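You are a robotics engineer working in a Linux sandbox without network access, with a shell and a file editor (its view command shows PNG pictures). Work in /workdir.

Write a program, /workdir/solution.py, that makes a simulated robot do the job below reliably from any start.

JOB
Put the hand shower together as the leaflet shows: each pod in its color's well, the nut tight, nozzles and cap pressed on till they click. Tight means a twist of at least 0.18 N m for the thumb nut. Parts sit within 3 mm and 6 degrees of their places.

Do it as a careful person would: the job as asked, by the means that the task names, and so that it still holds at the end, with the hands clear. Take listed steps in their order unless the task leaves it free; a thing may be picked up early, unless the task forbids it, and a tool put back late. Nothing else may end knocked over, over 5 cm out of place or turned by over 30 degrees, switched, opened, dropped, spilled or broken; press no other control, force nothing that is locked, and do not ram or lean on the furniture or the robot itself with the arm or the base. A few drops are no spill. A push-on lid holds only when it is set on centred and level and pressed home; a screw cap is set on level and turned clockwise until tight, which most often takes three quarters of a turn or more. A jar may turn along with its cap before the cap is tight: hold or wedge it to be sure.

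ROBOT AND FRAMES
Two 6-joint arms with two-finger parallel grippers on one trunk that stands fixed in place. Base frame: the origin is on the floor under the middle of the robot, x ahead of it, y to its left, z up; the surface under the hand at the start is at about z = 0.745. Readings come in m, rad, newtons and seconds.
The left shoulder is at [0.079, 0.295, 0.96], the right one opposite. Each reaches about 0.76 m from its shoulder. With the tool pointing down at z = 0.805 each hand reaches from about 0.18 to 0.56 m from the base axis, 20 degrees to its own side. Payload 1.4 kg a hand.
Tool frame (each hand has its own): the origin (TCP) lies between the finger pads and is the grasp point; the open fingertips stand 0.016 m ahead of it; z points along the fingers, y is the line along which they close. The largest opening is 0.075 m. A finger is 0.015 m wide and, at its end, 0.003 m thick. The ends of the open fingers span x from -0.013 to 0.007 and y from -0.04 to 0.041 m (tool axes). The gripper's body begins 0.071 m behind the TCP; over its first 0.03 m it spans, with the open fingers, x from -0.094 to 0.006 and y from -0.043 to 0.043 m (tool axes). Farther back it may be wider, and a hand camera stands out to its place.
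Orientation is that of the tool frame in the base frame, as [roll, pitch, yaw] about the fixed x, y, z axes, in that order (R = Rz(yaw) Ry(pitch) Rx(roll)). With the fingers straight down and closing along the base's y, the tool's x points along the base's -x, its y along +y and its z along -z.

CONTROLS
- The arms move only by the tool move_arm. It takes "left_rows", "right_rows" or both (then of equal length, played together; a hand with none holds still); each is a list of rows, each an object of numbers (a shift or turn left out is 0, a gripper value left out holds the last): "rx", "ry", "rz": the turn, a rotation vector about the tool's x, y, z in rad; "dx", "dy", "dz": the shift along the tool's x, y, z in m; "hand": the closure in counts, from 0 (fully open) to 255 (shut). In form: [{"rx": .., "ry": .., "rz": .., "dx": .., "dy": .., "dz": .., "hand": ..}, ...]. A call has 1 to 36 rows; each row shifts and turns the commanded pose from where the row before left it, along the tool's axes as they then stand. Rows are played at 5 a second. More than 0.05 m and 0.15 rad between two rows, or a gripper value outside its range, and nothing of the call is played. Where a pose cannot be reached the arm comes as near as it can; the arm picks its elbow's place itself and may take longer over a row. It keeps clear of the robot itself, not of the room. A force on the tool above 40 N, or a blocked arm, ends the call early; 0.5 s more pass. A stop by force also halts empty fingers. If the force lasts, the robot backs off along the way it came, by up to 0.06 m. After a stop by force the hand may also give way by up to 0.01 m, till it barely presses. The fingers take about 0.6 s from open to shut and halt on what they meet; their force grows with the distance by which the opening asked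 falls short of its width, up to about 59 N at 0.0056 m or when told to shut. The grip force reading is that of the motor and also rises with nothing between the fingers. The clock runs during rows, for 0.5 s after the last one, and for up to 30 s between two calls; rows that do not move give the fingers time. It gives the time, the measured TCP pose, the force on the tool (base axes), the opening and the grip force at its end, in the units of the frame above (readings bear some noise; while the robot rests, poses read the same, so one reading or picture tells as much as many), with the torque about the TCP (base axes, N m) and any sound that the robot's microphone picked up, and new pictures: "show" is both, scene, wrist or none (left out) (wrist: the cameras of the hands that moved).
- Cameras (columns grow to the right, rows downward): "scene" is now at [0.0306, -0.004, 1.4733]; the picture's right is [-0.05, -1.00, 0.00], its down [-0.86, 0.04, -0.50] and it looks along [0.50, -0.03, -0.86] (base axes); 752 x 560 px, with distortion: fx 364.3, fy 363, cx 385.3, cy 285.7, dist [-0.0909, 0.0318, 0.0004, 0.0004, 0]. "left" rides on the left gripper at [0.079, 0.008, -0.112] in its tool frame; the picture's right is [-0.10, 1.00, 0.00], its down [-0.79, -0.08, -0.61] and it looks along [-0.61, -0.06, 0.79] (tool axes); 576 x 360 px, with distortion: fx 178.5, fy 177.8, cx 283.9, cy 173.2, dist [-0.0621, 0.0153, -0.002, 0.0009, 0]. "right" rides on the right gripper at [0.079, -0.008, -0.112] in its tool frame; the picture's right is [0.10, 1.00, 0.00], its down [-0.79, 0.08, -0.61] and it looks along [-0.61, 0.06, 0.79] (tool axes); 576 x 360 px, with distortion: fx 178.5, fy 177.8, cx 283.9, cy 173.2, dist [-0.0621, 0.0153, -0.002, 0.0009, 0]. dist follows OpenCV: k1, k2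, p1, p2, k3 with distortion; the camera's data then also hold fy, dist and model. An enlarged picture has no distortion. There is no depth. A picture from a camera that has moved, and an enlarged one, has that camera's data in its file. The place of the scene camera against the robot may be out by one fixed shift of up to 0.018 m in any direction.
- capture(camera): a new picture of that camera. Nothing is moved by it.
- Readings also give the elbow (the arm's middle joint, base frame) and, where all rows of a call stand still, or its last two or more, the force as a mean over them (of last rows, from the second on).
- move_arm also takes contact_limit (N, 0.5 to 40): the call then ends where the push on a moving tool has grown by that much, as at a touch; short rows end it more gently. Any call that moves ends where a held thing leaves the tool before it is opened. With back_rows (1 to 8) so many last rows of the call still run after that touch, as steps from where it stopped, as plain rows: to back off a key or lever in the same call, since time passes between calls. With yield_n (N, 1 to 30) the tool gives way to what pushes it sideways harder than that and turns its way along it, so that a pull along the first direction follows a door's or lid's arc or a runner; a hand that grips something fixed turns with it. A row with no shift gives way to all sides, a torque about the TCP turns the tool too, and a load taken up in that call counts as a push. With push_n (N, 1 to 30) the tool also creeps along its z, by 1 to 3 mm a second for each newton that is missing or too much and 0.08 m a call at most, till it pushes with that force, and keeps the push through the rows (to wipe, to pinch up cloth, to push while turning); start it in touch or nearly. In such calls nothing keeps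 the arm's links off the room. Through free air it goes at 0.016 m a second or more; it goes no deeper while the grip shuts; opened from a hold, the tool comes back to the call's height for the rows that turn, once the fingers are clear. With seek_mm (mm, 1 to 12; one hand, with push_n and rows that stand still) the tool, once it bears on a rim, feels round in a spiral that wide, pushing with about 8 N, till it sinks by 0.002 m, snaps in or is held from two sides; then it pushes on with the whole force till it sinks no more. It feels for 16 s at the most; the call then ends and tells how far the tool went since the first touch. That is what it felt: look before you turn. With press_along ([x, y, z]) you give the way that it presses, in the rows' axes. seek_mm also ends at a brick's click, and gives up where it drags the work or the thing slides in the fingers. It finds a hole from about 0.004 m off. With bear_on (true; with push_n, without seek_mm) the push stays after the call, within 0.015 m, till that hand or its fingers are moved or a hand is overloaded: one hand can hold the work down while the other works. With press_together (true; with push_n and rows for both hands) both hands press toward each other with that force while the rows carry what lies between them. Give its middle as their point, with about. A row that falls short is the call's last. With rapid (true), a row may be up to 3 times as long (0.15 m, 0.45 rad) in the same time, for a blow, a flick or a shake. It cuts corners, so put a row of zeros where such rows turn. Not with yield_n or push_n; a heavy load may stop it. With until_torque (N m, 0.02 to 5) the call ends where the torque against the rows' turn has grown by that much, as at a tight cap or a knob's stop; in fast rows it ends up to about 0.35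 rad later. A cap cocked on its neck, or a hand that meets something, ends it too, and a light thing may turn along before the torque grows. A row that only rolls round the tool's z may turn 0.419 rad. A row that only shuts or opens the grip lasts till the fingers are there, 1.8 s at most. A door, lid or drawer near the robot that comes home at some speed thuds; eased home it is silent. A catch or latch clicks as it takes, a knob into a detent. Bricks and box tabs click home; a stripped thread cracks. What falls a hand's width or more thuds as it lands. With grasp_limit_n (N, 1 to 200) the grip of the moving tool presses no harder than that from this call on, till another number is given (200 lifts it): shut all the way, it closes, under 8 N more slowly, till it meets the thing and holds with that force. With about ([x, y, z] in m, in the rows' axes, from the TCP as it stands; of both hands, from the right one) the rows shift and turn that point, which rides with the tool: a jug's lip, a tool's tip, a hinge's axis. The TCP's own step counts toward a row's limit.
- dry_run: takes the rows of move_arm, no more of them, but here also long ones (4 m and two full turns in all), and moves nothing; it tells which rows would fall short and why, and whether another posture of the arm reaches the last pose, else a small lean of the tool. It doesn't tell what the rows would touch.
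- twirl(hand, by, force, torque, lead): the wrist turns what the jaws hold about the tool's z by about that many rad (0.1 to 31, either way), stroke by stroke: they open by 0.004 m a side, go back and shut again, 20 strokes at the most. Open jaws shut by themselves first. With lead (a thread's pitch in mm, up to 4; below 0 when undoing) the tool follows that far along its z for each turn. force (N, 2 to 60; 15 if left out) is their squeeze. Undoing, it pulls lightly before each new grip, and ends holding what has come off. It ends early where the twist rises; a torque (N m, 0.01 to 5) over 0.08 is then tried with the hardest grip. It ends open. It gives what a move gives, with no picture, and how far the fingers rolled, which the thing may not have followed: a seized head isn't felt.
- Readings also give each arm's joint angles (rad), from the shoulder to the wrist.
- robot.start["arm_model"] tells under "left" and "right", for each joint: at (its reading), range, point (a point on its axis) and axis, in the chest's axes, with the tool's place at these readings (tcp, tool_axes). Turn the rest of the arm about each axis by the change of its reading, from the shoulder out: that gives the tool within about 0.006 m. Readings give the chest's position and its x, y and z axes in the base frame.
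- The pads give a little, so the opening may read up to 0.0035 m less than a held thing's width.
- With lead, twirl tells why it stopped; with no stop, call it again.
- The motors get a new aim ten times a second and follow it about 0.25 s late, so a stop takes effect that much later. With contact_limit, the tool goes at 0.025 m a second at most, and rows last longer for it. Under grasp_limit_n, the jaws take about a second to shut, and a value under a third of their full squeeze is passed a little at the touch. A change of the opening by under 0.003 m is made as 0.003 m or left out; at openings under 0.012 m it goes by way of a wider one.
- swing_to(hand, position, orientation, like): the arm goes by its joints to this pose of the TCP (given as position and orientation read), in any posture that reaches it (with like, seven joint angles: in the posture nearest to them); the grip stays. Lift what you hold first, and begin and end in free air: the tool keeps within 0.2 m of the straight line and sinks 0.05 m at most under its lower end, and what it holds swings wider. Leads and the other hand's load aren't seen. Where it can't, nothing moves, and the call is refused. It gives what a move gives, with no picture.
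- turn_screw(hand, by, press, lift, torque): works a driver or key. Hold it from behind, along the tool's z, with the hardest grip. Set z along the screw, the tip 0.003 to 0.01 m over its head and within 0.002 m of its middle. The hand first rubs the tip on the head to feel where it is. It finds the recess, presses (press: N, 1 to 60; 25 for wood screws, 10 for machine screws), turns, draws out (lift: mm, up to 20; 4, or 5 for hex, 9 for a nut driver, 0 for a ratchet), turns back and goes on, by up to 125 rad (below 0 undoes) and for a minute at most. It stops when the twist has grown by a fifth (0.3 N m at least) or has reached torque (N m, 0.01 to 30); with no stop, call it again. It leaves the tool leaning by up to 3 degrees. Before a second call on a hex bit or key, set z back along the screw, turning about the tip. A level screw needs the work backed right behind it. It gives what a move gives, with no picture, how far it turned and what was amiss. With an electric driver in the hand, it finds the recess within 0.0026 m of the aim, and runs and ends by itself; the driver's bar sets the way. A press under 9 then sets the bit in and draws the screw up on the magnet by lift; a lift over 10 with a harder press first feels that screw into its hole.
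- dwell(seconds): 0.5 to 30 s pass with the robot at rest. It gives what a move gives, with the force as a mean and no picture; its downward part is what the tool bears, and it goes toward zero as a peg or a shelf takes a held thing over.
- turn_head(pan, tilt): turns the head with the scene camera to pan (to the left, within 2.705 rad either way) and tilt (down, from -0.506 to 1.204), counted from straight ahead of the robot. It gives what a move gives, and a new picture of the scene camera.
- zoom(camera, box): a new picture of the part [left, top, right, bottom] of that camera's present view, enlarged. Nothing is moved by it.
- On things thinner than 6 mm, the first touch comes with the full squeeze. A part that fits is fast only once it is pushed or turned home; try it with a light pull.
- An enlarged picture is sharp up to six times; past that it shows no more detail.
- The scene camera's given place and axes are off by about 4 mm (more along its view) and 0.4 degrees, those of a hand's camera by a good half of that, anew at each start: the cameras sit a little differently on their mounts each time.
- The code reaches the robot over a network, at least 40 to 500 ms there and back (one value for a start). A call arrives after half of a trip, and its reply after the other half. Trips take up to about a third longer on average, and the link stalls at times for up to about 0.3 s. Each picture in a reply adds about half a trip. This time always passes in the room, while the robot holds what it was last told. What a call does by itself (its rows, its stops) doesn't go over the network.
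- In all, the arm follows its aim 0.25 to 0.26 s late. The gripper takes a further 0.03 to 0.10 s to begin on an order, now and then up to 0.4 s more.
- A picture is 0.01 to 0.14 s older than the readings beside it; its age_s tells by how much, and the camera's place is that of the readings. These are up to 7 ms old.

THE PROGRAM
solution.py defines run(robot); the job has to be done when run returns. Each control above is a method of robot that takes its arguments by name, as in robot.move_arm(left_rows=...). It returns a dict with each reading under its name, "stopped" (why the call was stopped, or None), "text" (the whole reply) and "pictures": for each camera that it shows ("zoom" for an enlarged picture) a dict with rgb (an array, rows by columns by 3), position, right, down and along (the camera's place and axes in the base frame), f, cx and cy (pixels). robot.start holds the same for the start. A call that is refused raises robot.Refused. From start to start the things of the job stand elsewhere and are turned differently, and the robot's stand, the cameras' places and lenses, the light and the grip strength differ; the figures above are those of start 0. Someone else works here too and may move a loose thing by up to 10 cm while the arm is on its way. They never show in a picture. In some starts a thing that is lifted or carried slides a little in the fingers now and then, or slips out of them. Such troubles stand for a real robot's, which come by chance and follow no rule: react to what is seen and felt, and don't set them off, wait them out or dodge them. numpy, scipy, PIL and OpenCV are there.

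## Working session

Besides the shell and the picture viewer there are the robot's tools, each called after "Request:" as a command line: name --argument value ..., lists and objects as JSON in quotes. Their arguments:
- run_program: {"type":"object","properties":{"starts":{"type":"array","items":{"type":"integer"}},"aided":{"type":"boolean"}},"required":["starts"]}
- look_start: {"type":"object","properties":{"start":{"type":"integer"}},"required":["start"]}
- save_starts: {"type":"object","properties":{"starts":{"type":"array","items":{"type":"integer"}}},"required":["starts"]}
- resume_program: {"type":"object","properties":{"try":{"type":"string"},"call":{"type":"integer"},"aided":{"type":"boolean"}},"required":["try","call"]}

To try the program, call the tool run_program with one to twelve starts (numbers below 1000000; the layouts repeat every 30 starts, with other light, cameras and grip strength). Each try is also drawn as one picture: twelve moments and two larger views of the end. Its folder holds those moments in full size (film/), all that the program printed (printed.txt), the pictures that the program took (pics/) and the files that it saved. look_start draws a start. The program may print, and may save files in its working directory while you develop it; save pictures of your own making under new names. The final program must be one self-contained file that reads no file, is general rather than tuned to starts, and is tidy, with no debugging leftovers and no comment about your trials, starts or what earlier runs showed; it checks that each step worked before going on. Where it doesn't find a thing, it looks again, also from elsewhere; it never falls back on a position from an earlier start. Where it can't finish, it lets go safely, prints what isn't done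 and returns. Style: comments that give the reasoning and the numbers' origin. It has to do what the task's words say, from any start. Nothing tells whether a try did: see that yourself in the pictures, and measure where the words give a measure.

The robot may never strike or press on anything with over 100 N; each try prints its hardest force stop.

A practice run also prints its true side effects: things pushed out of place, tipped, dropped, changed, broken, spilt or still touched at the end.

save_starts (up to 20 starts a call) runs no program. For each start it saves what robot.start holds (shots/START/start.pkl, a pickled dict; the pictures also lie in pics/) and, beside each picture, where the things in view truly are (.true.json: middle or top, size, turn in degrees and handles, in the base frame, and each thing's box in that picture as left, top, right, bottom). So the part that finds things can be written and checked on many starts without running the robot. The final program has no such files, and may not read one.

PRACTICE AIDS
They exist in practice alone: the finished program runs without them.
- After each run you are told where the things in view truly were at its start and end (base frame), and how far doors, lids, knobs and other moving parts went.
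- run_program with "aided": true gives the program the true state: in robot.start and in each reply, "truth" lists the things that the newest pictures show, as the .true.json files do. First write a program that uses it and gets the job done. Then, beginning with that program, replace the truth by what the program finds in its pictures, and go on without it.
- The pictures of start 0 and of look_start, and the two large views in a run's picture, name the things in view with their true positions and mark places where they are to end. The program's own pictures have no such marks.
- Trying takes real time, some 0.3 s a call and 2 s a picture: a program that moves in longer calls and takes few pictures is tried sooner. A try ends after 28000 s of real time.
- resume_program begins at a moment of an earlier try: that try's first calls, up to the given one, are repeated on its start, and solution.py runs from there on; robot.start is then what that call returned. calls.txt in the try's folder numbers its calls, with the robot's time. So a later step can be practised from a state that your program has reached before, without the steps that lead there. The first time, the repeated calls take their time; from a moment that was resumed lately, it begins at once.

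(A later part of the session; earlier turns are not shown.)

```bash
cd /workdir && sed -n 779,1292p solution.py
```

```text
# ---------------------------------------------------------------- the arms

class Chain:
    """Kinematics of one arm, for many poses at once."""
    JOINTS = [0, 1, 3, 4, 5, 6]   # the third of the seven readings is no joint

    def __init__(self, start, side):
        model = start['arm_model'][side]
        chest = frame(start['chest position'], np.transpose(start['chest axes']))
        self.at, self.limits, point, axis = (np.array(model[key], float)[self.JOINTS]
                                             for key in ('at', 'range', 'point', 'axis'))
        # The elbow is straight at 0.24 rad; near there a millimetre swings the joints wildly.
        self.limits[2, 0] = 0.45
        self.point = apply(chest, point)
        self.axis = axis @ chest[:3, :3].T / np.linalg.norm(axis, axis=1, keepdims=True)
        axes = Rotation.from_matrix(np.transpose(model['tool_axes'])).as_matrix()
        self.tool = chest @ frame(model['tcp'], axes)
        self.hub = self.point[0, :2]

    def forward(self, q):
        """Tool poses (n x 4 x 4) and Jacobians (n x 6 x 6) for joint angles (n x 6)."""
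        q = np.atleast_2d(q)
        steps = np.tile(np.eye(4), (len(q), 6, 1, 1))
        turns = turn(((q - self.at)[..., None] * self.axis).reshape(-1, 3)).reshape(-1, 6, 3, 3)
        steps[..., :3, :3] = turns
        steps[..., :3, 3] = self.point - np.einsum('njab,jb->nja', turns, self.point)
        for joint in range(1, 6):
            steps[:, joint] = steps[:, joint - 1] @ steps[:, joint]
        axes = np.einsum('njab,jb->nja', steps[..., :3, :3], self.axis)
        points = np.einsum('njab,jb->nja', steps[..., :3, :3], self.point) + steps[..., :3, 3]
        poses = steps[:, 5] @ self.tool
        moves = np.cross(axes, poses[:, None, :3, 3] - points)
        return poses, np.concatenate([moves, axes], 2).transpose(0, 2, 1)

    def solve(self, poses):
        """Joint angles for poses, and the room (rad) to a limit; below 0, how far each falls short."""
        poses = np.reshape(poses, (-1, 4, 4))
        # Begin from the start's posture, elbow up and hand down, swung round toward the pose.
        q = np.tile(self.at, (len(poses), 1))
        out = poses[:, :2, 3] - self.hub
        swing = np.arctan2(out[:, 1], out[:, 0]) - bearing(self.point[3, :2] - self.hub)
        q[:, 0] += wrap(swing) * self.axis[0, 2]
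        q[:, 5] = 0
        for steps_left in range(25, -1, -1):
            now, jacobians = self.forward(q)
            miss = np.c_[poses[:, :3, 3] - now[:, :3, 3],
                         turn_vector(poses[:, :3, :3] @ now[:, :3, :3].transpose(0, 2, 1))]
            if np.abs(miss).max() < 1e-6 or not steps_left:
                break
            across = jacobians.transpose(0, 2, 1)
            step = np.linalg.solve(across @ jacobians + 1e-5 * np.eye(6), across @ miss[..., None])
            step = step[..., 0] / np.maximum(1, np.abs(step).max(1) / 0.5)
            q = np.clip(q + step, *self.limits.T)
        room = np.minimum(q - self.limits[:, 0], self.limits[:, 1] - q).min(1)
        short = np.abs(miss).max(1)
        return q, np.where(short < 1e-4, room, -short)


class Arm:
    """Moves one arm exactly, in spite of its soft joints and their friction.

    A joint rests until its aim is more than its `play` ahead of it, and then trails by that much.
    So every path is sent with each joint's play added in the direction in which it has to turn.
    """
    # Aim minus reading (rad), measured while a joint turns forward and backward.
    PLAY = np.array([(5, 22, 8, 13, 11, 12), (-3, -28, -16, -10, -11, -11)]) * 1e-3
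    STIFFNESS = np.array([80, 80, 80, 10, 10, 10.0])     # N m / rad; measured by pressing
    SLUGGISH = np.array([0, 0, 0, 0.45, 0.45, 0.45])     # rows by which the soft joints trail the rest

    def __init__(self, robot, side):
        self.robot, self.side = robot, side
        self.chain = Chain(robot.start, side)
        self.clicked = False
        self.read(robot.start)
        self.aim = self.q.copy()

    def listen(self, reply):
        """Note a click, which may be heard in any reply."""
        self.clicked |= any(word in str(reply.get('heard')) for word in ('snap', 'click'))
        return reply

    def read(self, reply):
        self.reply = self.listen(reply)
        self.width = reply[self.side + '_width']
        self.force = np.array(reply[self.side + '_force'])
        self.twist = reply[self.side + '_wrist_torque'][2]
        self.pose = frame(reply[self.side + '_position'],
                          Rotation.from_euler('xyz', reply[self.side + '_orientation']).as_matrix())
        # The pose reads finer than the joint angles do, so it corrects them.
        q = np.array(reply[self.side + '_joint angles'])[Chain.JOINTS]
        (model,), (self.jacobian,) = self.chain.forward(q)
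        miss = np.r_[self.pose[:3, 3] - model[:3, 3],
                     turn_vector(self.pose[:3, :3] @ model[:3, :3].T) / 2]
        self.q = q + np.linalg.lstsq(self.jacobian, miss, rcond=1e-3)[0]

    def rates(self, point):
        """How a point that rides with the tool (tool frame) moves with each joint."""
        lever = self.pose[:3, :3] @ point
        return self.jacobian[:3] + np.cross(self.jacobian[3:].T, lever).T

    def send(self, aims, rest=0, hand=None, **options):
        """Play joint aims as rows, one each, and then `rest` rows that stand still."""
        # The robot keeps its aims 0.02 rad or so inside the joints' ranges.
        aims = np.clip(aims, *self.chain.limits.T + ((0.03,), (-0.03,)))
        poses = self.chain.forward(np.vstack([self.aim, aims]))[0]
        rows = []
        for before, after in zip(poses, poses[1:]):
            step = inverse(before) @ after
            shift, spin = step[:3, 3], turn_vector(step[:3, :3])
            # A row may be 0.05 m and 0.15 rad long.
            pieces = int(max(norm(shift) / 0.049, norm(spin) / 0.148)) + 1
            for piece in range(pieces):
                along = turn(-spin * piece / pieces) @ shift / pieces
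                rows.append(dict(zip(('dx', 'dy', 'dz', 'rx', 'ry', 'rz'),
                                     map(float, (*along, *spin / pieces)))))
        rows += [{} for _ in range(rest)]
        if hand is not None:
            rows[0]['hand'] = hand
        self.aim = aims[-1]
        for first in range(0, len(rows), 36):
            self.read(self.robot.move_arm(**{self.side + '_rows': rows[first:first + 36]}, **options))
            stopped = self.reply['stopped']
            if 'out of reach' in self.reply['text']:
                stopped = stopped or f'the {self.side} arm fell short'
            if stopped:
                self.anchor()
                raise Stopped(stopped)

    def anchor(self):
        """A stop of either arm changes the robot's aims; a swing on the spot makes one known again."""
        self.aim = self.q
        with contextlib.suppress(self.robot.Refused):
            self.read(self.robot.swing_to(
                hand=self.side, position=self.pose[:3, 3].tolist(),
                orientation=Rotation.from_matrix(self.pose[:3, :3]).as_euler('xyz').tolist(),
                like=self.reply[self.side + '_joint angles']))

    def leads(self, path):
        """The aims that make the joints follow a path."""
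        aims, at, lead = [], self.q, np.clip(self.aim - self.q, *self.PLAY[::-1])
        for q in path:
            turning = np.abs(q - at) > 1e-3
            lead = np.where(turning, np.where(q > at, *self.PLAY), lead)
            at = np.where(turning, q, at)
            aims.append(at + lead)
        speed = np.gradient([self.q, *path, path[-1]], axis=0)[1:-1]
        speed[-1] = 0
        return aims + speed * self.SLUGGISH

    def follow(self, path, settle=True, push=0.0, **options):
        """Follow a path of joint angles, pushing down with `push` (N) if something bears the hand.

        Settling aims at the middle of each joint's play in the end, so that none creeps on.
        """
        aims = self.leads(path) - push * self.chain.forward(path)[1][:, 2] / self.STIFFNESS
        tail = [aims[-1], aims[-1], path[-1] + self.PLAY.mean(0)] if settle else []
        self.send([*aims, *tail], **options)

    def between(self, start, end, pace=1.0):
        """A path straight through the joints' space that starts and ends softly.

        At pace 1 its fastest row is as long as a row may be.
        """
        first, last = self.chain.forward([start, end])[0]
        length = max(norm(last[:3, 3] - first[:3, 3]) / 0.045,
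                     norm(turn_vector(last[:3, :3] @ first[:3, :3].T)) / 0.14)
        count = int(np.pi / 2 * length / pace) + 1
        share = (1 - np.cos(np.arange(1, count + 1) * np.pi / count)) / 2
        return start + share[:, None] * (end - start)

    def reach(self, poses):
        """Joint angles for poses; a shortfall within the arm's own inexactness is let pass."""
        q, room = self.chain.solve(poses)
        if room.min() < -4 * MM:
            raise Trouble(f'the {self.side} arm cannot reach that far')
        return q

    def straight(self, goals, step):
        """A path along straight lines from pose to pose, in rows of about `step`."""
        poses = []
        for start, end in zip([self.pose, *goals], goals):
            shift = end[:3, 3] - start[:3, 3]
            spin = turn_vector(end[:3, :3] @ start[:3, :3].T)
            count = int(max(norm(shift) / step, norm(spin) / 0.1)) + 1
            poses += [nudged(start, np.r_[shift, spin] * row / count) for row in range(1, count + 1)]
        return self.reach(poses)

    def relax(self):
        """Aim at where the joints are, so that the hand pushes on nothing."""
        self.send([self.q + self.PLAY.mean(0)])


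# ---------------------------------------------------------------- a hand and its camera

def backed(poses, rise):
    """Tool poses drawn back along the fingers until they are `rise` higher."""
    along = poses[..., :3, 2]
    return shifted(poses, along * rise / along[..., 2:])


def aim_off(misses):
    """What to add to a command, given by how much each earlier try of it fell short."""
    return np.clip(sum(miss / (count + 1.5) for count, miss in enumerate(misses)), -4 * MM, 4 * MM)


class Hand(Arm):
    """An arm with its gripper and camera.

    The tool truly lies some millimetres and degrees from where it is read, and the scene camera,
    which gives the parts' places, has errors of its own. All of that is kept as the hand's error,
    and is estimated from how standing things look to the hand's camera.
    """
    TIP = np.array([1, 0, 15.5]) * MM    # between the fingertips, in the tool frame
    PADS = frame((1 * MM, 0, 10 * MM))   # where the pads bear on a part
    WIDEST = 75 * MM
    FOUND, SURE = 0.3, 0.42              # shares of a shape's edges that make a fit credible

    def __init__(self, robot, side):
        super().__init__(robot, side)
        self.lens = Lens(robot.start['pictures'][side])
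        self.mount = self.given_mount = inverse(self.pose) @ self.lens.pose
        self.calibrated = False
        self.looked_from, self.looked_under = self.q, self.force
        self.held = None
        self.grip = np.eye(4)            # pose of the held part in the tool frame
        self.forget()

    def forget(self):
        """Know no more of the errors than the task tells: up to 18 mm, and 2 to 6 degrees."""
        self.error = np.zeros(6)         # shift; turn about the arm's cross and long axes and about z
        self.doubt = np.diag([12 * MM, 12 * MM, 5 * MM, 3 * DEG, 3 * DEG, 3 * DEG]) ** 2

    def truly(self, pose, error):
        """The true pose for one that is read."""
        out = ray(bearing(pose[:2, 3] - self.chain.hub))
        spin = np.r_[error[3] * np.array([-out[1], out[0]]) + error[4] * out, error[5]]
        # The turn arises in the wrist, 0.2 m up the tool; the shift is that of an upright tool.
        return nudged(pose, np.r_[error[:3] + np.cross(spin, 0.2 * (pose[:3, 2] + UP)), spin])

    @property
    def hub(self):
        """Where the arm's first axis stands, in the frame in which the parts' places are kept."""
        return self.chain.hub + self.error[:2]

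    @property
    def true(self):
        return self.truly(self.pose, self.error)

    def asked(self, poses):
        """What the readings have to say for the tool to be truly at these poses."""
        poses = np.reshape(poses, (-1, 4, 4))
        rough = [self.truly(pose, -self.error) for pose in poses]
        return np.array([pose @ inverse(self.truly(pose, self.error)) for pose in rough]) @ poses

    @property
    def carried(self):
        """Pose of the held part."""
        return self.true @ self.grip

    def skin(self, opening):
        """Points over the hand and what it holds, in the tool frame."""
        points = Fingers(opening).skin(self.mount)
        return np.vstack([points, apply(self.grip, self.held.shape.skin())]) if self.held else points

    # -- moving

    def move(self, *goals, step=8 * MM, **options):
        """Go to true poses, one after the other, along straight lines."""
        self.follow(self.straight(self.asked(goals), step), **options)

    def can_reach(self, poses):
        return self.chain.solve(self.asked(poses))[1] > 0.03

    def raised(self, pose, rise):
        """A true pose lifted, and drawn in as far as the shorter reach up there demands."""
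        inward = np.r_[ray(bearing(self.hub - pose[:2, 3])), 0]
        poses = [shifted(pose, UP * rise + inward * pull) for pull in np.arange(0, 0.2, 0.01)]
        return poses[np.argmax(self.can_reach(poses))]

    def lift(self, rise):
        self.move(self.raised(self.true, rise), step=12 * MM)

    def descend(self, above, goal, misses):
        """Come down to a pose, aiming off by the `misses` of earlier tries, and add this one's.

        A short correction would drown in the joints' friction, so each try comes from `above`.
        """
        self.move(above, shifted(goal, aim_off(misses)), step=7 * MM)
        misses.append(goal[:3, 3] - self.true[:3, 3])

    def wrist_turn(self, shift, point, roll=0.0):
        """The turn of the wrist's joints that shifts a point of the tool along the table."""
        rates = self.rates(point)[:2]
        return np.r_[0, 0, 0, np.linalg.solve(rates[:, 3:5], shift - roll * rates[:, 5]), roll]

    def inch(self, shift, point):
        """Shift a point that rides with the tool along the table, to about half a millimetre.

        The big joints stick and then jump by millimetres, so they keep their aims and the two
        wrist joints do it alone. A dying shake leaves those in the middle of their play.
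        """
        middle = np.r_[self.aim[:3], (self.q + self.wrist_turn(shift, point) + self.PLAY.mean(0))[3:]]
        shake = np.linspace(32e-3, 7e-3, 11) * (-1) ** np.arange(11)
        self.send([*middle + np.outer(shake, (0, 0, 0, 1, 1, 0)), middle], rest=1)

    def drift(self, point):
        """How far a point of the tool moves along the table for each unit that a dip lowers it."""
        rate = self.rates(point)[:, 1]
        return rate[:2] / -rate[2]

    def dip(self, depth, point):
        """Lower a point by the shoulder alone: however it sticks, the point keeps to a known line."""
        aim = self.aim.copy()
        aim[1] = max(aim[1], self.q[1] + self.PLAY[0, 1]) + depth / -self.rates(point)[2, 1]
        self.send(np.linspace(self.aim, aim, 6)[1:], rest=2)

    def stir(self, shift, point, radius, wiggle=0.0):
        """Work a part that rests on a rim toward its hole, which seems to be `shift` away.

        The wrist's aim spirals round that place. Friction lets the part trail the aim as on a
        leash, so it is first drawn to the middle and then swept round it. Meanwhile it is rolled
        to and fro by `wiggle`.
        """
        middle = self.aim + self.wrist_turn(shift, point)
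        self.send([middle + self.wrist_turn(radius * (0.5 + row / 40) * ray(row * np.pi / 4), point,
                                            wiggle * np.sin(row * np.pi / 5))
                   for row in range(21)] + [middle], rest=1)

    def press(self, force):
        """Push straight down with `force` (N): each joint is aimed beyond where it is by its load."""
        bend = self.jacobian[2] * -force / self.STIFFNESS
        half = np.ptp(self.PLAY, axis=0) / 2
        aim = self.q + bend + self.PLAY.mean(0) + half * np.tanh(bend / half)
        self.send(np.linspace(self.aim, aim, 4)[1:], rest=2)

    def open(self, opening):
        counts = int(np.clip(round(255 * (1 - opening / self.WIDEST)), 0, 255))
        self.send([self.aim], hand=counts, grasp_limit_n=200)

    def shut(self):
        # Enough to press a nozzle home by friction, which takes 14 N.
        self.send([self.aim], hand=255, grasp_limit_n=40)

    def spans(self, kind):
        """Whether the opening is that of a kind of part; the pads give by up to 3.5 mm."""
        return abs(self.width / MM - kind.width) < 5

    # -- seeing

    def mistrust(self, aside, up, angle):
        """Widen the doubt about this hand's errors."""
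        self.doubt = self.doubt + np.diag([aside, aside, up, angle, angle, angle]) ** 2

    def look(self, points):
        """An enlarged picture round some points (base frame)."""
        # The errors change with posture and load, and a little with every move (the gears' backlash).
        moved = min(1.0, norm((self.q - self.looked_from)[1:5]))
        load = abs(self.force[2] - self.looked_under[2])
        self.mistrust((0.2 + 5 * moved) * MM, (0.3 + 3.5 * moved + 0.4 * load) * MM,
                      (0.05 + 0.7 * moved + 0.04 * load) * DEG)
        self.looked_from, self.looked_under = self.q, self.force
        box = self.lens.box(apply(inverse(self.true @ self.mount), points))
        picture = Picture(self.listen(self.robot.zoom(camera=self.side, box=box))['pictures']['zoom'])
        self.pose = picture.pose @ inverse(self.given_mount)
        return picture

    def calibrate(self):
        """Find how the camera sits on its mount from how it sees the open fingers."""
        self.open(self.WIDEST)
        outline = Fingers(self.width).outline()
        picture = self.look(apply(self.true, outline.lines.reshape(-1, 3) * MM * (1, 1.1, 1)))
        match = picture.fit(outline, lambda x: inverse(nudged(self.mount, x)),
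                            np.diag([2.5 * MM] * 3 + [0.25 * DEG] * 3) ** 2)
        if match.quality > self.FOUND:
            self.mount, self.calibrated = nudged(self.mount, match.x), True

    def screens(self, picture, with_held, scenery=None):
        """What the fingers and the held part hide: as a test for edge points and as a mask.

        The test also takes in the `scenery`, a part on the table.
        """
        solids = [(Fingers(self.width), np.eye(4))]
        if with_held and self.held:
            solids.append((self.held.shape, self.grip))

        def hidden(pose, points):
            covered = np.zeros(len(points), bool)
            for solid, place in solids:
                from_camera = inverse(place) @ self.mount
                covered |= solid.hides(from_camera[:3, 3], apply(from_camera @ pose, points))
            return covered

        columns, rows = np.meshgrid(*(np.arange(1.5, size, 4) for size in picture.size))
        rays = (np.c_[columns.ravel(), rows.ravel()] - picture.centre) / picture.focal
        mask = hidden(np.eye(4), 0.5 * np.c_[rays, np.ones(len(rays))]).reshape(rows.shape)
        mask = cv2.dilate(mask.astype(np.float32), np.ones((3, 3)))
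        if scenery:
            solids.append((scenery.shape, inverse(self.true) @ scenery.pose))
        return hidden, cv2.resize(mask, tuple(picture.size))

    def match(self, picture, part, screens):
        """Fit a part on the table; the unknowns are its place and yaw, and this hand's errors."""
        cov = np.zeros((9, 9))
        cov[:3, :3] = np.diag([part.doubt, part.doubt, (6 if part.tilt else 3) * DEG]) ** 2
        cov[3:, 3:] = self.doubt

        def pose_of(x):
            return inverse(self.truly(self.pose, self.error + x[3:]) @ self.mount) @ part.corrected(x)

        # Work on the body can turn it by several degrees, which the coarse search does not cover.
        hops = np.outer((-10, -5, 5, 10), np.eye(9)[2]) * DEG if part.kind.symmetry else ()
        return picture.fit(part.shape, pose_of, cov, *screens, hops=hops)

    def measure(self, picture, part):
        """Correct a part's place and this hand's errors from a picture; tells if it was found."""
        match = self.match(picture, part, self.screens(picture, with_held=True))
        if match.quality < self.FOUND:
            return False
        part.xy, part.yaw, part.doubt = part.xy + match.x[:2], part.yaw + match.x[2], 1.5 * MM
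        self.error, self.doubt = self.error + match.x[3:], match.cov[3:, 3:]
        return True

    def recognise(self, picture, part):
        """Find which way up a small part lies; tells whether that is news."""
        kind, screens = part.kind, self.screens(picture, with_held=False)
        match, stance = self.match(picture, part, screens), part
        if match.quality < 0.7:
            rival, other = max(((self.match(picture, other, screens), other) for other in part.stances()),
                               key=lambda found: found[0].quality)
            if rival.quality > max(self.SURE, match.quality + 0.1):
                match, stance = rival, other
        tilt, yaw = stance.tilt, stance.yaw
        eye = inverse(match.pose)[:3, 3]
        end, height = ('top', kind.shape.rim()[1]) if eye[2] > 0 else ('foot', 0)
        if kind.pattern and match.quality > self.SURE and abs(eye[2] - height * MM) > 0.25 * norm(eye):
            # Three quarters or more on a patterned end; a third or so on a plain one.
            if (picture.busyness(match.pose, height, *kind.pattern[1:]) > 0.55) != (end == kind.pattern[0]):
                tilt, yaw = tilt if tilt % 180 else 180 - tilt, yaw + np.pi
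        news = tilt != part.tilt or tilt % 180 and abs(wrap(yaw - part.yaw)) > 20 * DEG
        part.tilt, part.yaw = tilt, yaw if tilt % 180 else part.yaw
        return bool(news)

    def feel(self, picture, doubt, scenery=None):
        """Fit the held part: corrects how it sits in the fingers. Tells if it was found."""
        screens = self.screens(picture, with_held=False, scenery=scenery)

        def search(doubt, swivel=0.0):
            # The pads centre the part and square it; it can slide and swivel between them.
            def grip(x):
                return nudged(self.PADS, x + (0, 0, 0, 0, swivel, 0)) @ inverse(self.PADS) @ self.grip

            cov = np.diag([doubt, 0.3 * doubt, doubt, 3 * doubt, 20 * doubt, 10 * doubt]) ** 2
            match = picture.fit(self.held.shape, lambda x: inverse(self.mount) @ grip(x), cov, *screens)
            return match.quality, grip(match.x)

        quality, grip = search(doubt)
        if quality < self.SURE:
            wide = max((search(4 * MM, swivel * DEG) for swivel in range(-60, 61, 12)),
                       key=lambda found: found[0])
            if wide[0] > max(self.SURE, quality + 0.1):
                quality, grip = wide
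        if quality > self.FOUND:
            self.grip = grip
        return quality > self.FOUND

    def inspect(self, picture, body, seat, rest):
        """Fit a part in its seat among the `rest`: its rise and turn there, or None if it is not seen."""
        to_camera = inverse(self.true @ self.mount)
        scenery = Part(SHOWER, body.xy, body.yaw, shape=rest)
        screens = self.screens(picture, with_held=False, scenery=scenery)
        match = picture.fit(seat.kind.shape,
                            lambda x: to_camera @ nudged(seat.pose(body), np.r_[x[:3], 0, 0, x[3]]),
                            np.diag([0.4 * MM, 0.4 * MM, 3 * MM, 3 * DEG]) ** 2, *screens)
        return match.x[2:] if match.quality > self.FOUND else None


# ---------------------------------------------------------------- what stands on the table

class Table:
    """The parts, the things that are none of our business, and the free room between them."""

    def __init__(self):
        self.body = None
        self.loose = []
        self.others = np.zeros((0, 5))
        self.bare = None         # map of where the head sees bare table
        self.inland = None       # map of the distance to the table's edge
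        self.vacant = []         # places at which a hand's camera has missed a part

    def tubes(self, without=()):
        """Everything in the way as upright tubes: x, y, inner and outer radius, top (m)."""
        return np.vstack([self.others] + [part.tubes() for part in (self.body, *self.loose)
                                          if part and part not in without])

    def clearance(self, poses, skin, without=()):
        """For each tool pose, the least distance between the skin's points and anything standing."""
        tubes = self.tubes(without)
        gaps = []
        for pose in np.reshape(poses, (-1, 4, 4)):
            points = apply(pose, skin)[:, None]
            beyond = np.maximum(points.min(0)[:, :2] - tubes[:, :2], tubes[:, :2] - points.max(0)[:, :2])
            near = tubes[beyond.max(1) < tubes[:, 3] + 0.04]
            radius = np.linalg.norm(points[..., :2] - near[:, :2], axis=2)
            aside = np.maximum(radius - near[:, 3], near[:, 2] - radius)
            gaps.append(np.maximum(aside, points[..., 2] - near[:, 4]).min(initial=0.04))
        return np.array(gaps)

    def margin(self, points):
        """How far points (x, y) are from the table's edge."""
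        cells = ((Overview.FAR_LEFT - points) / MM).astype(int)
        return self.inland[tuple(cells.clip(0, np.array(self.inland.shape) - 1).T)]


# ---------------------------------------------------------------- choosing how to grip and go
```

```bash
cd /workdir && sed -n 1292,1758p solution.py
```

```text
# ---------------------------------------------------------------- choosing how to grip and go

def around(part_pose, kind, margin):
    """Points round a part, for framing it in a picture."""
    reach = kind.radius * MM + margin
    return apply(part_pose, [(*reach * ray(angle), z) for angle in np.arange(8) * np.pi / 4
                             for z in (0, kind.height * MM)])


class Planner:
    """Chooses hands, grips, paths and places by reach and clearance."""
    # A leaning hand reaches farther; beyond 53 degrees its camera would meet the table.
    TILTS = np.array([0, 8, 16, 24, 32, 40, 46, 50, 53]) * DEG
    STEEPEST = 17 * DEG      # a part held more aslant than this is not fitted but gripped anew
    SWING = 82               # degrees by which a hand can tip a part before it nears the table itself
    GAPE = 7 * MM            # between each pad and a part as the fingers go down round it
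    RELEASE = 3.5 * MM       # and as they leave it
    OVER = 16 * MM           # height at which a hand or a held part arrives over its target

    def __init__(self, table, hands):
        self.table, self.hands = table, hands
        self.tried = []          # poses in which a hand has gone for a part

    def cost(self, hand, poses, high, skin, without, spare=1.0):
        """Cost of working at tool poses that are approached from `high`; inf where it cannot be.

        `spare` scales the margins. A cost of 1 is a gap 4 mm short of a comfortable one, or a
        lean of 8 degrees; a rolled wrist and joints near their limits count less.
        """
        cost = np.full(len(poses), np.inf)
        over_table = (poses[:, 2, :3] @ skin[skin[:, 2] < 0].T).min(1) + poses[:, 2, 3] - TABLE
        # The robot's own body keeps the wrist, 0.2 m up the tool, beyond x = 0.21 m.
        free = (over_table > (4 + 4 * spare) * MM) & (high[:, 0, 3] - 0.2 * high[:, 0, 2] > 0.21)
        if not free.any():
            return cost
        out = poses[:, :3, 3] - (*hand.hub, 0)
        out *= (1, 1, 0) / np.linalg.norm(out[:, :2], axis=1, keepdims=True)
        # The pose has to stay in reach when the camera has corrected it by a centimetre.
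        q, room = hand.chain.solve(hand.asked(shifted([poses, high], spare * 12 * MM * out)))
        room = room.reshape(2, -1).min(0)
        for i in np.flatnonzero(free & (room > spare * 0.08)):
            gap = self.table.clearance([poses[i], (poses[i] + high[i]) / 2], skin, without).min()
            if gap > spare * 1.5 * MM:
                cost[i] = (0.3 * abs(q[i, 5]) + 2 * max(0, 0.3 - room[i])
                           + 0.25 * max(0, 10 - gap / MM, 14 - over_table[i] / MM))
        return cost

    def grasp(self, part, yaw, tilt, side):
        """The tool's pose round a part; the fingers lean by `tilt` toward `yaw` from the part's."""
        kind = part.kind
        axes = turn(UP * (part.yaw + yaw)) @ turn((0, -tilt, 0)) @ DOWN
        # A leaning finger's far edge stands nearly upright, so its tip has to pass the part's axis.
        tip = np.r_[part.xy + 5 * MM * np.sin(tilt) * ray(part.yaw + yaw), TABLE + kind.tip * MM]
        if part.tilt:
            tip = apply(part.pose, kind.waist) + axes @ (Hand.TIP - Hand.PADS[:3, 3])
        # Leaning dips the corner of the fingertips, which lies 5.5 mm off their middle.
        tip[2] = max(tip[2], TABLE + (2.5 + 5.5 * max(0, np.sin(tilt))) * MM)
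        return frame(tip + axes @ ((0, side * kind.offset * MM, 0) - Hand.TIP), axes)

    def approach(self, kind):
        """How far the fingers come down from where they first see a part."""
        return (max(kind.height, 26) - kind.tip) * MM + self.OVER

    def grasps(self, hand, part, spare=1.0):
        """Ways for a hand to take a part, cheapest first: (cost, yaw, tilt, side)."""
        kind = part.kind
        yaws, tilts = bearing(part.xy - hand.hub) - part.yaw + np.arange(-105, 106, 15) * DEG, self.TILTS
        if kind is SHOWER:
            # With the pads along the handle its weight cannot swivel the post between them.
            yaws = np.array([-90, 90]) * DEG
        if part.tilt:
            # The hand stands a part up by swinging from one lean to the opposite one.
            yaws, tilts = (0, np.pi) if part.tilt < 180 else yaws, np.r_[tilts, -24 * DEG, -36 * DEG]
        ways = list(itertools.product(yaws, tilts, (1, -1) if kind.offset else (1,)))
        poses = np.array([self.grasp(part, *way) for way in ways])
        skin = Fingers(kind.width * MM + 2 * self.GAPE).skin(hand.mount)
        costs = self.cost(hand, poses, backed(poses, self.approach(kind)), skin, (part,), spare)
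        sight_line = np.linspace(hand.mount[:3, 3], Hand.PADS[:3, 3], 12)
        for i in np.flatnonzero(np.isfinite(costs)):
            hidden = self.table.clearance(poses[i], sight_line, (part,))[0] < 0
            # If the part is still there, then that way of gripping it has failed.
            failed = sum(norm(pose[:3, 3] - poses[i, :3, 3]) < 0.02 and norm(pose - poses[i]) < 0.5
                         for pose in self.tried)
            costs[i] += abs(ways[i][1]) / DEG / 8 + 3 * hidden + failed
        return [(costs[i], *ways[i]) for i in np.argsort(costs) if np.isfinite(costs[i])]

    def setting(self, hand, part, grip, target, spare=1.0):
        """The cheapest way to set a held part on a target: cost and the part's yaw."""
        yaws = target.yaws
        poses = np.array([target.tool(part, grip, yaw, target.height) for yaw in yaws])
        skin = np.vstack([Fingers(part.kind.width * MM + 2 * gap).skin(hand.mount)
                          for gap in (0, self.RELEASE)])
        high = shifted(poses, UP * (target.over - target.height))
        costs = self.cost(hand, poses, high, skin, (part,), spare)
        return costs.min(), yaws[costs.argmin()]

    def transfer(self, part, target, steepest=np.pi, spare=1.0):
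        """The cheapest (hand, way of gripping) that takes a part to a target, or None."""
        options = [(cost, hand, way) for hand in self.hands
                   for cost, *way in self.grasps(hand, part, spare) if way[1] <= steepest]
        best, choice = np.inf, None
        for cost, hand, way in sorted(options, key=lambda option: option[0]):
            if cost < best:
                grip = inverse(self.grasp(part, *way)) @ part.pose
                cost += self.setting(hand, part, grip, target)[0]
                if cost < best:
                    best, choice = cost, (hand, way)
        return choice

    def handy(self, kind, spot, tilt):
        """The yaws in which to lay a part down so that a hand can tip it further up from there."""
        def tips(yaw):
            target = Target(spot, ROUND, max(0, tilt - self.SWING))
            return bool(self.transfer(Part(kind, spot, yaw, tilt), target))

        if tilt % 180:
            return ROUND[[tips(yaw) for yaw in ROUND]]
        return ROUND if not tilt or tips(0) else []

    def hook(self, part, yaw, tilt, roll, short):
        """The pose in which the shut fingers, leaning toward `yaw`, reach over a part's top edge.

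        Their sloping side then pushes that edge down and back, along a line that meets the table
        under the part, so that it slides and does not tip. Where the arm is too `short` for that,
        the fingertips press on the part's near side and take it along by friction.
        """
        *_, inner, outer, _, top = max(part.shape.tubes, key=lambda tube: (tube[5], tube[3]))
        beyond, touch = -inner if inner > 10 else outer, (1, -3.5 * np.sign(roll), 7.5)
        if part.tilt % 180:
            beyond, top = part.kind.radius - 2, np.ptp(apply(part.pose, part.shape.skin())[:, 2]) / MM - 2
        if short:
            radius, top = part.shape.rim()
            beyond, touch = min(0, 10 - radius), (5.5, -2.5 * np.sign(roll), 15.5)
        axes = turn(UP * yaw) @ turn((0, -tilt, 0)) @ DOWN @ turn(UP * roll)
        return frame(np.r_[part.xy, TABLE] + (np.r_[beyond * ray(yaw), top] - axes @ touch) * MM, axes)

    def dragging(self, hand, part, length):
        """The cheapest way to drag a part inward: the arguments for `hook`, or None."""
        out = bearing(part.xy - hand.hub)
        tubes = self.table.tubes(without=(part,))

        def crowding(yaw):
            """A way costs more the less it leads straight in, and far more within 20 mm of a thing."""
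            path = part.xy - np.outer((0.3, 0.65, 1), length * ray(yaw))
            gaps = np.linalg.norm(path[:, None] - tubes[:, :2], axis=2) - tubes[:, 3]
            return abs(yaw - out) + 100 * max(0, (part.kind.radius + 20) * MM - gaps.min())

        # Rolled a quarter turn, the hand can lean far without its camera meeting the table.
        ways = list(itertools.product(out + np.arange(-80, 81, 10) * DEG,
                                      np.array([0, 20, 40, 52, 60, 66]) * DEG,
                                      (-90 * DEG, 90 * DEG), (False, True)))
        poses = np.array([self.hook(part, *way) for way in ways])
        ends = shifted(poses, [(*-length * ray(way[0]), 0) for way in ways])
        costs = self.cost(hand, poses, ends, Fingers(0).skin(hand.mount), (part,), spare=0.3)
        costs += [crowding(yaw) + 2 * abs(tilt - 60 * DEG) + 5 * short for yaw, tilt, _, short in ways]
        return ways[costs.argmin()] if np.isfinite(costs.min()) else None

    def route(self, hand, goal):
        """A path to a true pose: the lowest one that passes well over everything."""
        skin = hand.skin(max(hand.width, 30 * MM))
        without = (hand.held,)
        ends = np.array([hand.true, goal])
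        wanted = min(20 * MM, self.table.clearance(ends, skin, without).min() - 2 * MM)
        last = hand.reach(hand.asked(goal))[0]
        best, path = -np.inf, None
        for rise in (0, 0.025, 0.05, 0.08, 0.12, 0.17):
            stops = [hand.q]
            for end in ends:
                lift = ends[:, 2, 3].min() + rise - end[2, 3]
                if lift > 0:
                    q, room = hand.chain.solve(hand.asked(hand.raised(end, lift)))
                    stops += list(q[room > 0])
            legs = list(zip(stops, stops[1:] + [last]))
            fine = np.vstack([hand.between(*leg, pace=0.3) for leg in legs])
            poses = [hand.truly(pose, hand.error) for pose in hand.chain.forward(fine)[0]]
            lowest = min(apply(pose, skin)[:, 2].min() for pose in poses) - TABLE
            gap = min(lowest + 10 * MM, self.table.clearance(poses, skin, without).min())
            if gap > best:
                best, path = gap, np.vstack([hand.between(*leg) for leg in legs])
            if gap >= wanted:
                break
        return path


@dataclass
class Target:
    """Where and how a part is to be set."""
    xy: np.ndarray
    yaws: np.ndarray         # that it may have there
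    tilt: int = 0
    height: float = 0.0      # above the table
    over: float = 50 * MM    # height at which it arrives

    def tool(self, part, grip, yaw, height):
        """The pose of a tool that holds a part here; a lying one is rolled so that the hand is on top."""
        roll = -bearing(grip[2, :2]) if self.tilt % 180 else 0
        return (standing(self.xy, yaw, height) @ part.kind.resting(self.tilt * DEG)
                @ frame(axes=turn(UP * roll)) @ inverse(grip))


# ---------------------------------------------------------------- looking round and moving parts

class Handler:
    """Finds, takes and sets down parts; one hand works at a time while the other waits aside."""

    def __init__(self, robot):
        self.robot = robot
        self.hands = [Hand(robot, side) for side in ('left', 'right')]
        self.table = Table()
        self.planner = Planner(self.table, self.hands)
        self.out = list(self.hands)      # hands that are over the table
        self.todo = list(ORDER)
        self.seats = []
        self.well_colours = None

    def travel(self, hand, goal):
        """Take a hand to a true pose, over everything, once the other one is out of the way."""
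        self.park(but=hand)
        if not self.out:
            hand.anchor()
        self.out = [hand]
        hand.follow(self.planner.route(hand, goal))

    def park(self, but=None):
        """Take hands aside, out of each other's way and of the scene camera's view."""
        for hand in [hand for hand in self.out if hand is not but]:
            outward = np.sign(hand.hub[1])
            rest = frame((*hand.hub + (0.07, outward * 0.2), TABLE + 0.235),
                         turn(UP * outward * 50 * DEG) @ DOWN)
            hand.follow(self.planner.route(hand, rest))
            self.out.remove(hand)

    def overview(self, camera, lens, **options):
        """The table from a camera's present place, from tiles that are enlarged three times."""
        area = np.linspace(Overview.NEAR_RIGHT, Overview.FAR_LEFT, 5).T
        marks = [(x, y, TABLE) for x, y in itertools.product(*area)]
        pixels = lens.project(apply(inverse(lens.pose), marks)).clip(0, lens.size)
        size = lens.size / 3
        corners = [np.linspace(low, high - step, int(np.ceil((high - low) / step - 1e-6)))
                   for low, high, step in zip(pixels.min(0), pixels.max(0), size)]
        boxes = [np.r_[corner, corner + size].tolist() for corner in itertools.product(*corners)]
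        return Overview([self.robot.zoom(camera=camera, box=box)['pictures']['zoom'] for box in boxes],
                        **options)

    def survey(self):
        """Look the table over for all parts; the body and the one that is next have to be found."""
        table, most = self.table, 0
        self.park()
        # At this tilt the head sees all that the arms reach; a pan shifts its viewpoint a little.
        for pan in (0.0, 0.35, -0.35):
            lens = Lens(self.robot.turn_head(pan=pan, tilt=0.95)['pictures']['scene'])
            view = self.overview('scene', lens)
            found = view.find(self.todo, assembled(self.seats), table.vacant)
            bodies = [part for part in found if part.kind is SHOWER]
            if bodies and len(found) > most:
                most, table.body = len(found), bodies[0]
                table.loose = [part for part in found if part is not table.body]
                table.bare, (table.inland, table.others) = view.bare, view.ground(found)
                if not self.seats:
                    self.well_colours = view.well_colours(table.body)
            if most > len(self.todo):
                return
        if not most:
            raise Trouble('the body is not to be seen')
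        if any(part.kind is self.todo[0] for part in table.loose):
            return
        # The hands' cameras see behind the things that hide a part from the head.
        for hand, aside in itertools.product(self.hands, (0.06, 0.3)):
            self.travel(hand, frame((0.36, np.sign(hand.hub[1]) * aside, TABLE + 0.2), DOWN))
            lens = Lens(self.robot.capture(camera=hand.side)['pictures'][hand.side])
            view = self.overview(hand.side, lens, correction=hand.true @ hand.mount @ inverse(lens.pose),
                                 bare=table.bare)
            for part in view.find(self.todo, table.body.shape, table.vacant):
                if part.kind is self.todo[0] and norm(part.xy - table.body.xy) > 0.06:
                    part.doubt = 12 * MM
                    return table.loose.append(part)
        raise Trouble(f'the {self.todo[0].name} is not to be seen')

    def sight(self, hand, part, doubt, any_way_up=False):
        """Measure a part on the table with a hand's camera; gives the picture."""
        part.doubt = max(part.doubt, doubt)
        margin = 3 * np.sqrt(part.doubt ** 2 + hand.doubt[0, 0]) + 8 * MM
        picture = hand.look(around(part.pose, part.kind, margin))
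        news = any_way_up and part.kind.rests and hand.recognise(picture, part)
        if not hand.measure(picture, part):
            self.table.vacant.append(part.xy)
            raise Trouble(f'the {part.kind.name} is not where it was')
        if news:
            raise Tipped(f'the {part.kind.name} lies {part.tilt} degrees from upright')
        return picture

    def check_hold(self, hand, picture=None):
        """Measure how the held part sits in the fingers; it must not have swivelled much."""
        kind, before = hand.held.kind, hand.grip
        if not hand.spans(kind):
            raise Trouble(f'the {kind.name} is not in the fingers')
        scenery = self.table.body if picture else None
        found = picture and hand.feel(picture, 0.7 * MM, scenery)
        found = found or hand.feel(hand.look(around(hand.carried, kind, 9 * MM)), 2.5 * MM, scenery)
        if not found or lean(inverse(before) @ hand.grip) > 8 * DEG:
            raise Trouble(f'the {kind.name} has shifted in the fingers')

    def approach(self, hand, part, pose):
        """Bring the open fingers above a pose at a part, and measure the part."""
        self.travel(hand, backed(pose, self.planner.approach(part.kind)))
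        if not hand.calibrated:
            hand.calibrate()
        hand.open(part.kind.width * MM + 2 * self.planner.GAPE)
        self.sight(hand, part, 5 * MM, any_way_up=True)

    def take(self, hand, part, way):
        """Centre the open fingers round a part by sight, grip it, lift it and check the hold."""
        kind, planner = part.kind, self.planner
        planner.tried.append(planner.grasp(part, *way))
        self.approach(hand, part, planner.tried[-1])
        goal, misses = planner.grasp(part, *way), []
        for back in (planner.approach(kind) - 8 * MM, *[12 * MM] * 5):
            hand.descend(backed(goal, back), goal, misses)
            self.sight(hand, part, 2.5 * MM)
            goal = planner.grasp(part, *way)
            miss = inverse(hand.true) @ goal
            across, along = miss[:2, 3], miss[2, 3]
            # The wrist alone can make up for 6 mm; beyond that the hand comes down anew.
            if norm(across) < 6 * MM and abs(along) < 2 * MM and lean(miss) < 1.5 * DEG:
                if norm(across) > 1.5 * MM:
                    hand.inch(hand.true[:2, :2] @ across, Hand.TIP)
                # The pads overlap a nozzle's band by only 7 mm.
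                if abs(goal[2, 3] - hand.true[2, 3]) < 2 * MM:
                    break
        hand.shut()
        hand.held, hand.grip = part, inverse(hand.true) @ part.pose
        hand.grip[1, 3] = -way[2] * kind.offset * MM
        hand.lift(45 * MM)
        self.check_hold(hand)

    def over(self, hand, target):
        """Carry the held part to above a target; gives the yaw that it is to have there."""
        for spare in (1, 0.1):
            cost, yaw = self.planner.setting(hand, hand.held, hand.grip, target, spare)
            if np.isfinite(cost):
                self.travel(hand, target.tool(hand.held, hand.grip, yaw, target.over))
                return yaw
        raise Trouble(f'the {hand.held.kind.name} cannot be set down as it is held')

    def let_go(self, hand):
        """Open the fingers just clear of the part; the pads spring back by 2 mm."""
        hand.relax()
        hand.open(hand.width + 2 * self.planner.RELEASE + 2 * MM)
        hand.held = None

    def put(self, hand, target):
        """Set the held part down on the table."""
        part = hand.held
        yaw = self.over(hand, target)
        hand.feel(hand.look(around(hand.carried, part.kind, 9 * MM)), 1.5 * MM)
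        hand.move(target.tool(part, hand.grip, yaw, 8 * MM), step=10 * MM, settle=False)
        # The height is known to a few millimetres; the soft arm takes up the rest with a few newtons.
        hand.move(target.tool(part, hand.grip, yaw, -5 * MM), step=3 * MM, settle=False, rest=1)
        height = hand.carried[2, 3] - TABLE - part.kind.resting(target.tilt * DEG)[2, 3]
        if height > 8 * MM and hand.force[2] > 8:
            raise Trouble(f'something is under the {part.kind.name}')
        part.xy = apply(hand.carried, part.kind.waist)[:2]
        part.tilt = min((0, *part.kind.rests), key=lambda rest: abs(rest - target.tilt))
        part.yaw = bearing(hand.carried[:2, 2 if part.tilt % 180 else 0])
        self.let_go(hand)
        hand.lift(self.planner.approach(part.kind))
        self.sight(hand, part, 4 * MM, any_way_up=True)

    def free_spots(self, part, hands, keep_off=(), tilt=0):
        """Targets on free table where one of these hands, upright, can take a part; best first."""
        table = self.table
        spots = np.mgrid[0.2:0.56:0.015, -0.5:0.5:0.015].reshape(2, -1).T
        tubes = np.vstack([table.tubes(without=(part,)), *keep_off])
        gap = np.linalg.norm(spots[:, None] - tubes[:, :2], axis=2) - tubes[:, 3]
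        # Beside a tall thing the hand's wider upper part needs room, too.
        gap = (gap - 25 * MM * (tubes[:, 4] > TABLE + 0.05)).min(1)
        gap = np.minimum(gap, table.margin(spots) + 10 * MM) - part.kind.radius * MM
        # Upright grips are easiest 0.36 m from the hub; the fingers need 18 mm round a part.
        away = np.min([np.abs(np.linalg.norm(spots - hand.hub, axis=1) - 0.36) for hand in hands], axis=0)
        cost = (np.maximum(0, 0.045 - gap) * 10 + np.maximum(0, away - 0.07) * 5
                + np.linalg.norm(spots - part.xy, axis=1))
        cost[gap < 18 * MM] = np.inf
        for _ in range(12):
            if np.isfinite(cost.min()):
                spot = spots[cost.argmin()]
                yaws = self.planner.handy(part.kind, spot, tilt)
                if len(yaws):
                    yield Target(spot, yaws, max(tilt, part.tilt - self.planner.SWING))
                cost[np.linalg.norm(spots - spot, axis=1) < 0.04] = np.inf

    def shift(self, part, targets):
        """Move a part to the first of these targets that a hand can take it to; tells if one could."""
        for spare, target in ((spare, target) for target in targets for spare in (1, 0.3)):
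            choice = self.planner.transfer(part, target, spare=spare)
            if choice:
                self.take(choice[0], part, choice[1])
                self.put(choice[0], target)
                return True
        return False

    def drag(self, part):
        """Draw a part that no grip reaches nearer, with the shut fingers hooked over it."""
        planner, length = self.planner, 75 * MM
        for hand in sorted(self.hands, key=lambda hand: norm(part.xy - hand.hub)):
            way = planner.dragging(hand, part, length)
            if way:
                break
        else:
            raise Trouble(f'there is no way to move the {part.kind.name}')
        self.approach(hand, part, planner.hook(part, *way))
        hand.open(0)
        misses = []
        for _ in range(6):
            hover = shifted(planner.hook(part, *way), np.r_[-hand.drift(Hand.TIP), 1] * 12 * MM)
            hand.descend(backed(hover, 10 * MM), hover, misses)
            self.sight(hand, part, 2.5 * MM)
            miss = planner.hook(part, *way)[:3, 3] - hand.true[:3, 3]
            if norm(miss[:2] + miss[2] * hand.drift(Hand.TIP)) < 2.5 * MM:
                break
        for _ in range(3):
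            # At this reach the shoulder sticks so hard that one dip may fall short.
            gap = hand.true[2, 3] - planner.hook(part, *way)[2, 3]
            if gap > 2 * MM:
                hand.dip(gap + 1 * MM, Hand.TIP)
        pull = np.r_[-length * ray(way[0]), 0]
        # A light push keeps the fingers on the part without adding much to the table's friction.
        hand.move(shifted(hand.true, pull), step=5 * MM, settle=False, push=1.5)
        part.xy = part.xy + pull[:2]
        hand.relax()
        hand.lift(35 * MM)
        self.sight(hand, part, 8 * MM, any_way_up=True)

    def ferry(self, part, hands, keep_off=()):
        """Bring a part to stand upright on a free spot within easy reach of one of these hands."""
        for _ in range(5):
            # A part that is let go within 20 degrees of a way to rest rocks into it by itself.
            # Where no hand can tip it up, it is laid down more handily.
            tilts = [tilt for tilt in (0, *part.kind.rests)
                     if 0 <= part.tilt - tilt < self.planner.SWING + 20]
            if not any(self.shift(part, self.free_spots(part, hands, keep_off, tilt)) for tilt in tilts):
                self.drag(part)
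            elif not part.tilt:
                return
        raise Trouble(f'the {part.kind.name} cannot be gripped')

    def withdraw(self):
        """After trouble: get the hands clear, and put back what one of them still holds."""
        for hand in self.out:
            part = hand.held
            if not part or hand.width < 4 * MM:
                self.let_go(hand)
            low = apply(hand.true, hand.skin(hand.width))[:, 2].min() - TABLE
            if low < 0.1:
                # Higher than the finished shower, whatever the hand was in or beside.
                hand.lift(0.105 - low)
            if hand.held:
                yaws = np.array([part.yaw]) if part.kind is SHOWER else ROUND
                spots = [part.xy] + [target.xy for target in self.free_spots(part, [hand])]
                for tilt, spot in itertools.product((0, *part.kind.rests), spots):
                    target = Target(spot, yaws, tilt)
                    if np.isfinite(self.planner.setting(hand, part, hand.grip, target, 0.1)[0]):
                        return self.put(hand, target)
                raise Trouble(f'there is no place for the {part.kind.name}')


# ---------------------------------------------------------------- the leaflet's steps
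```

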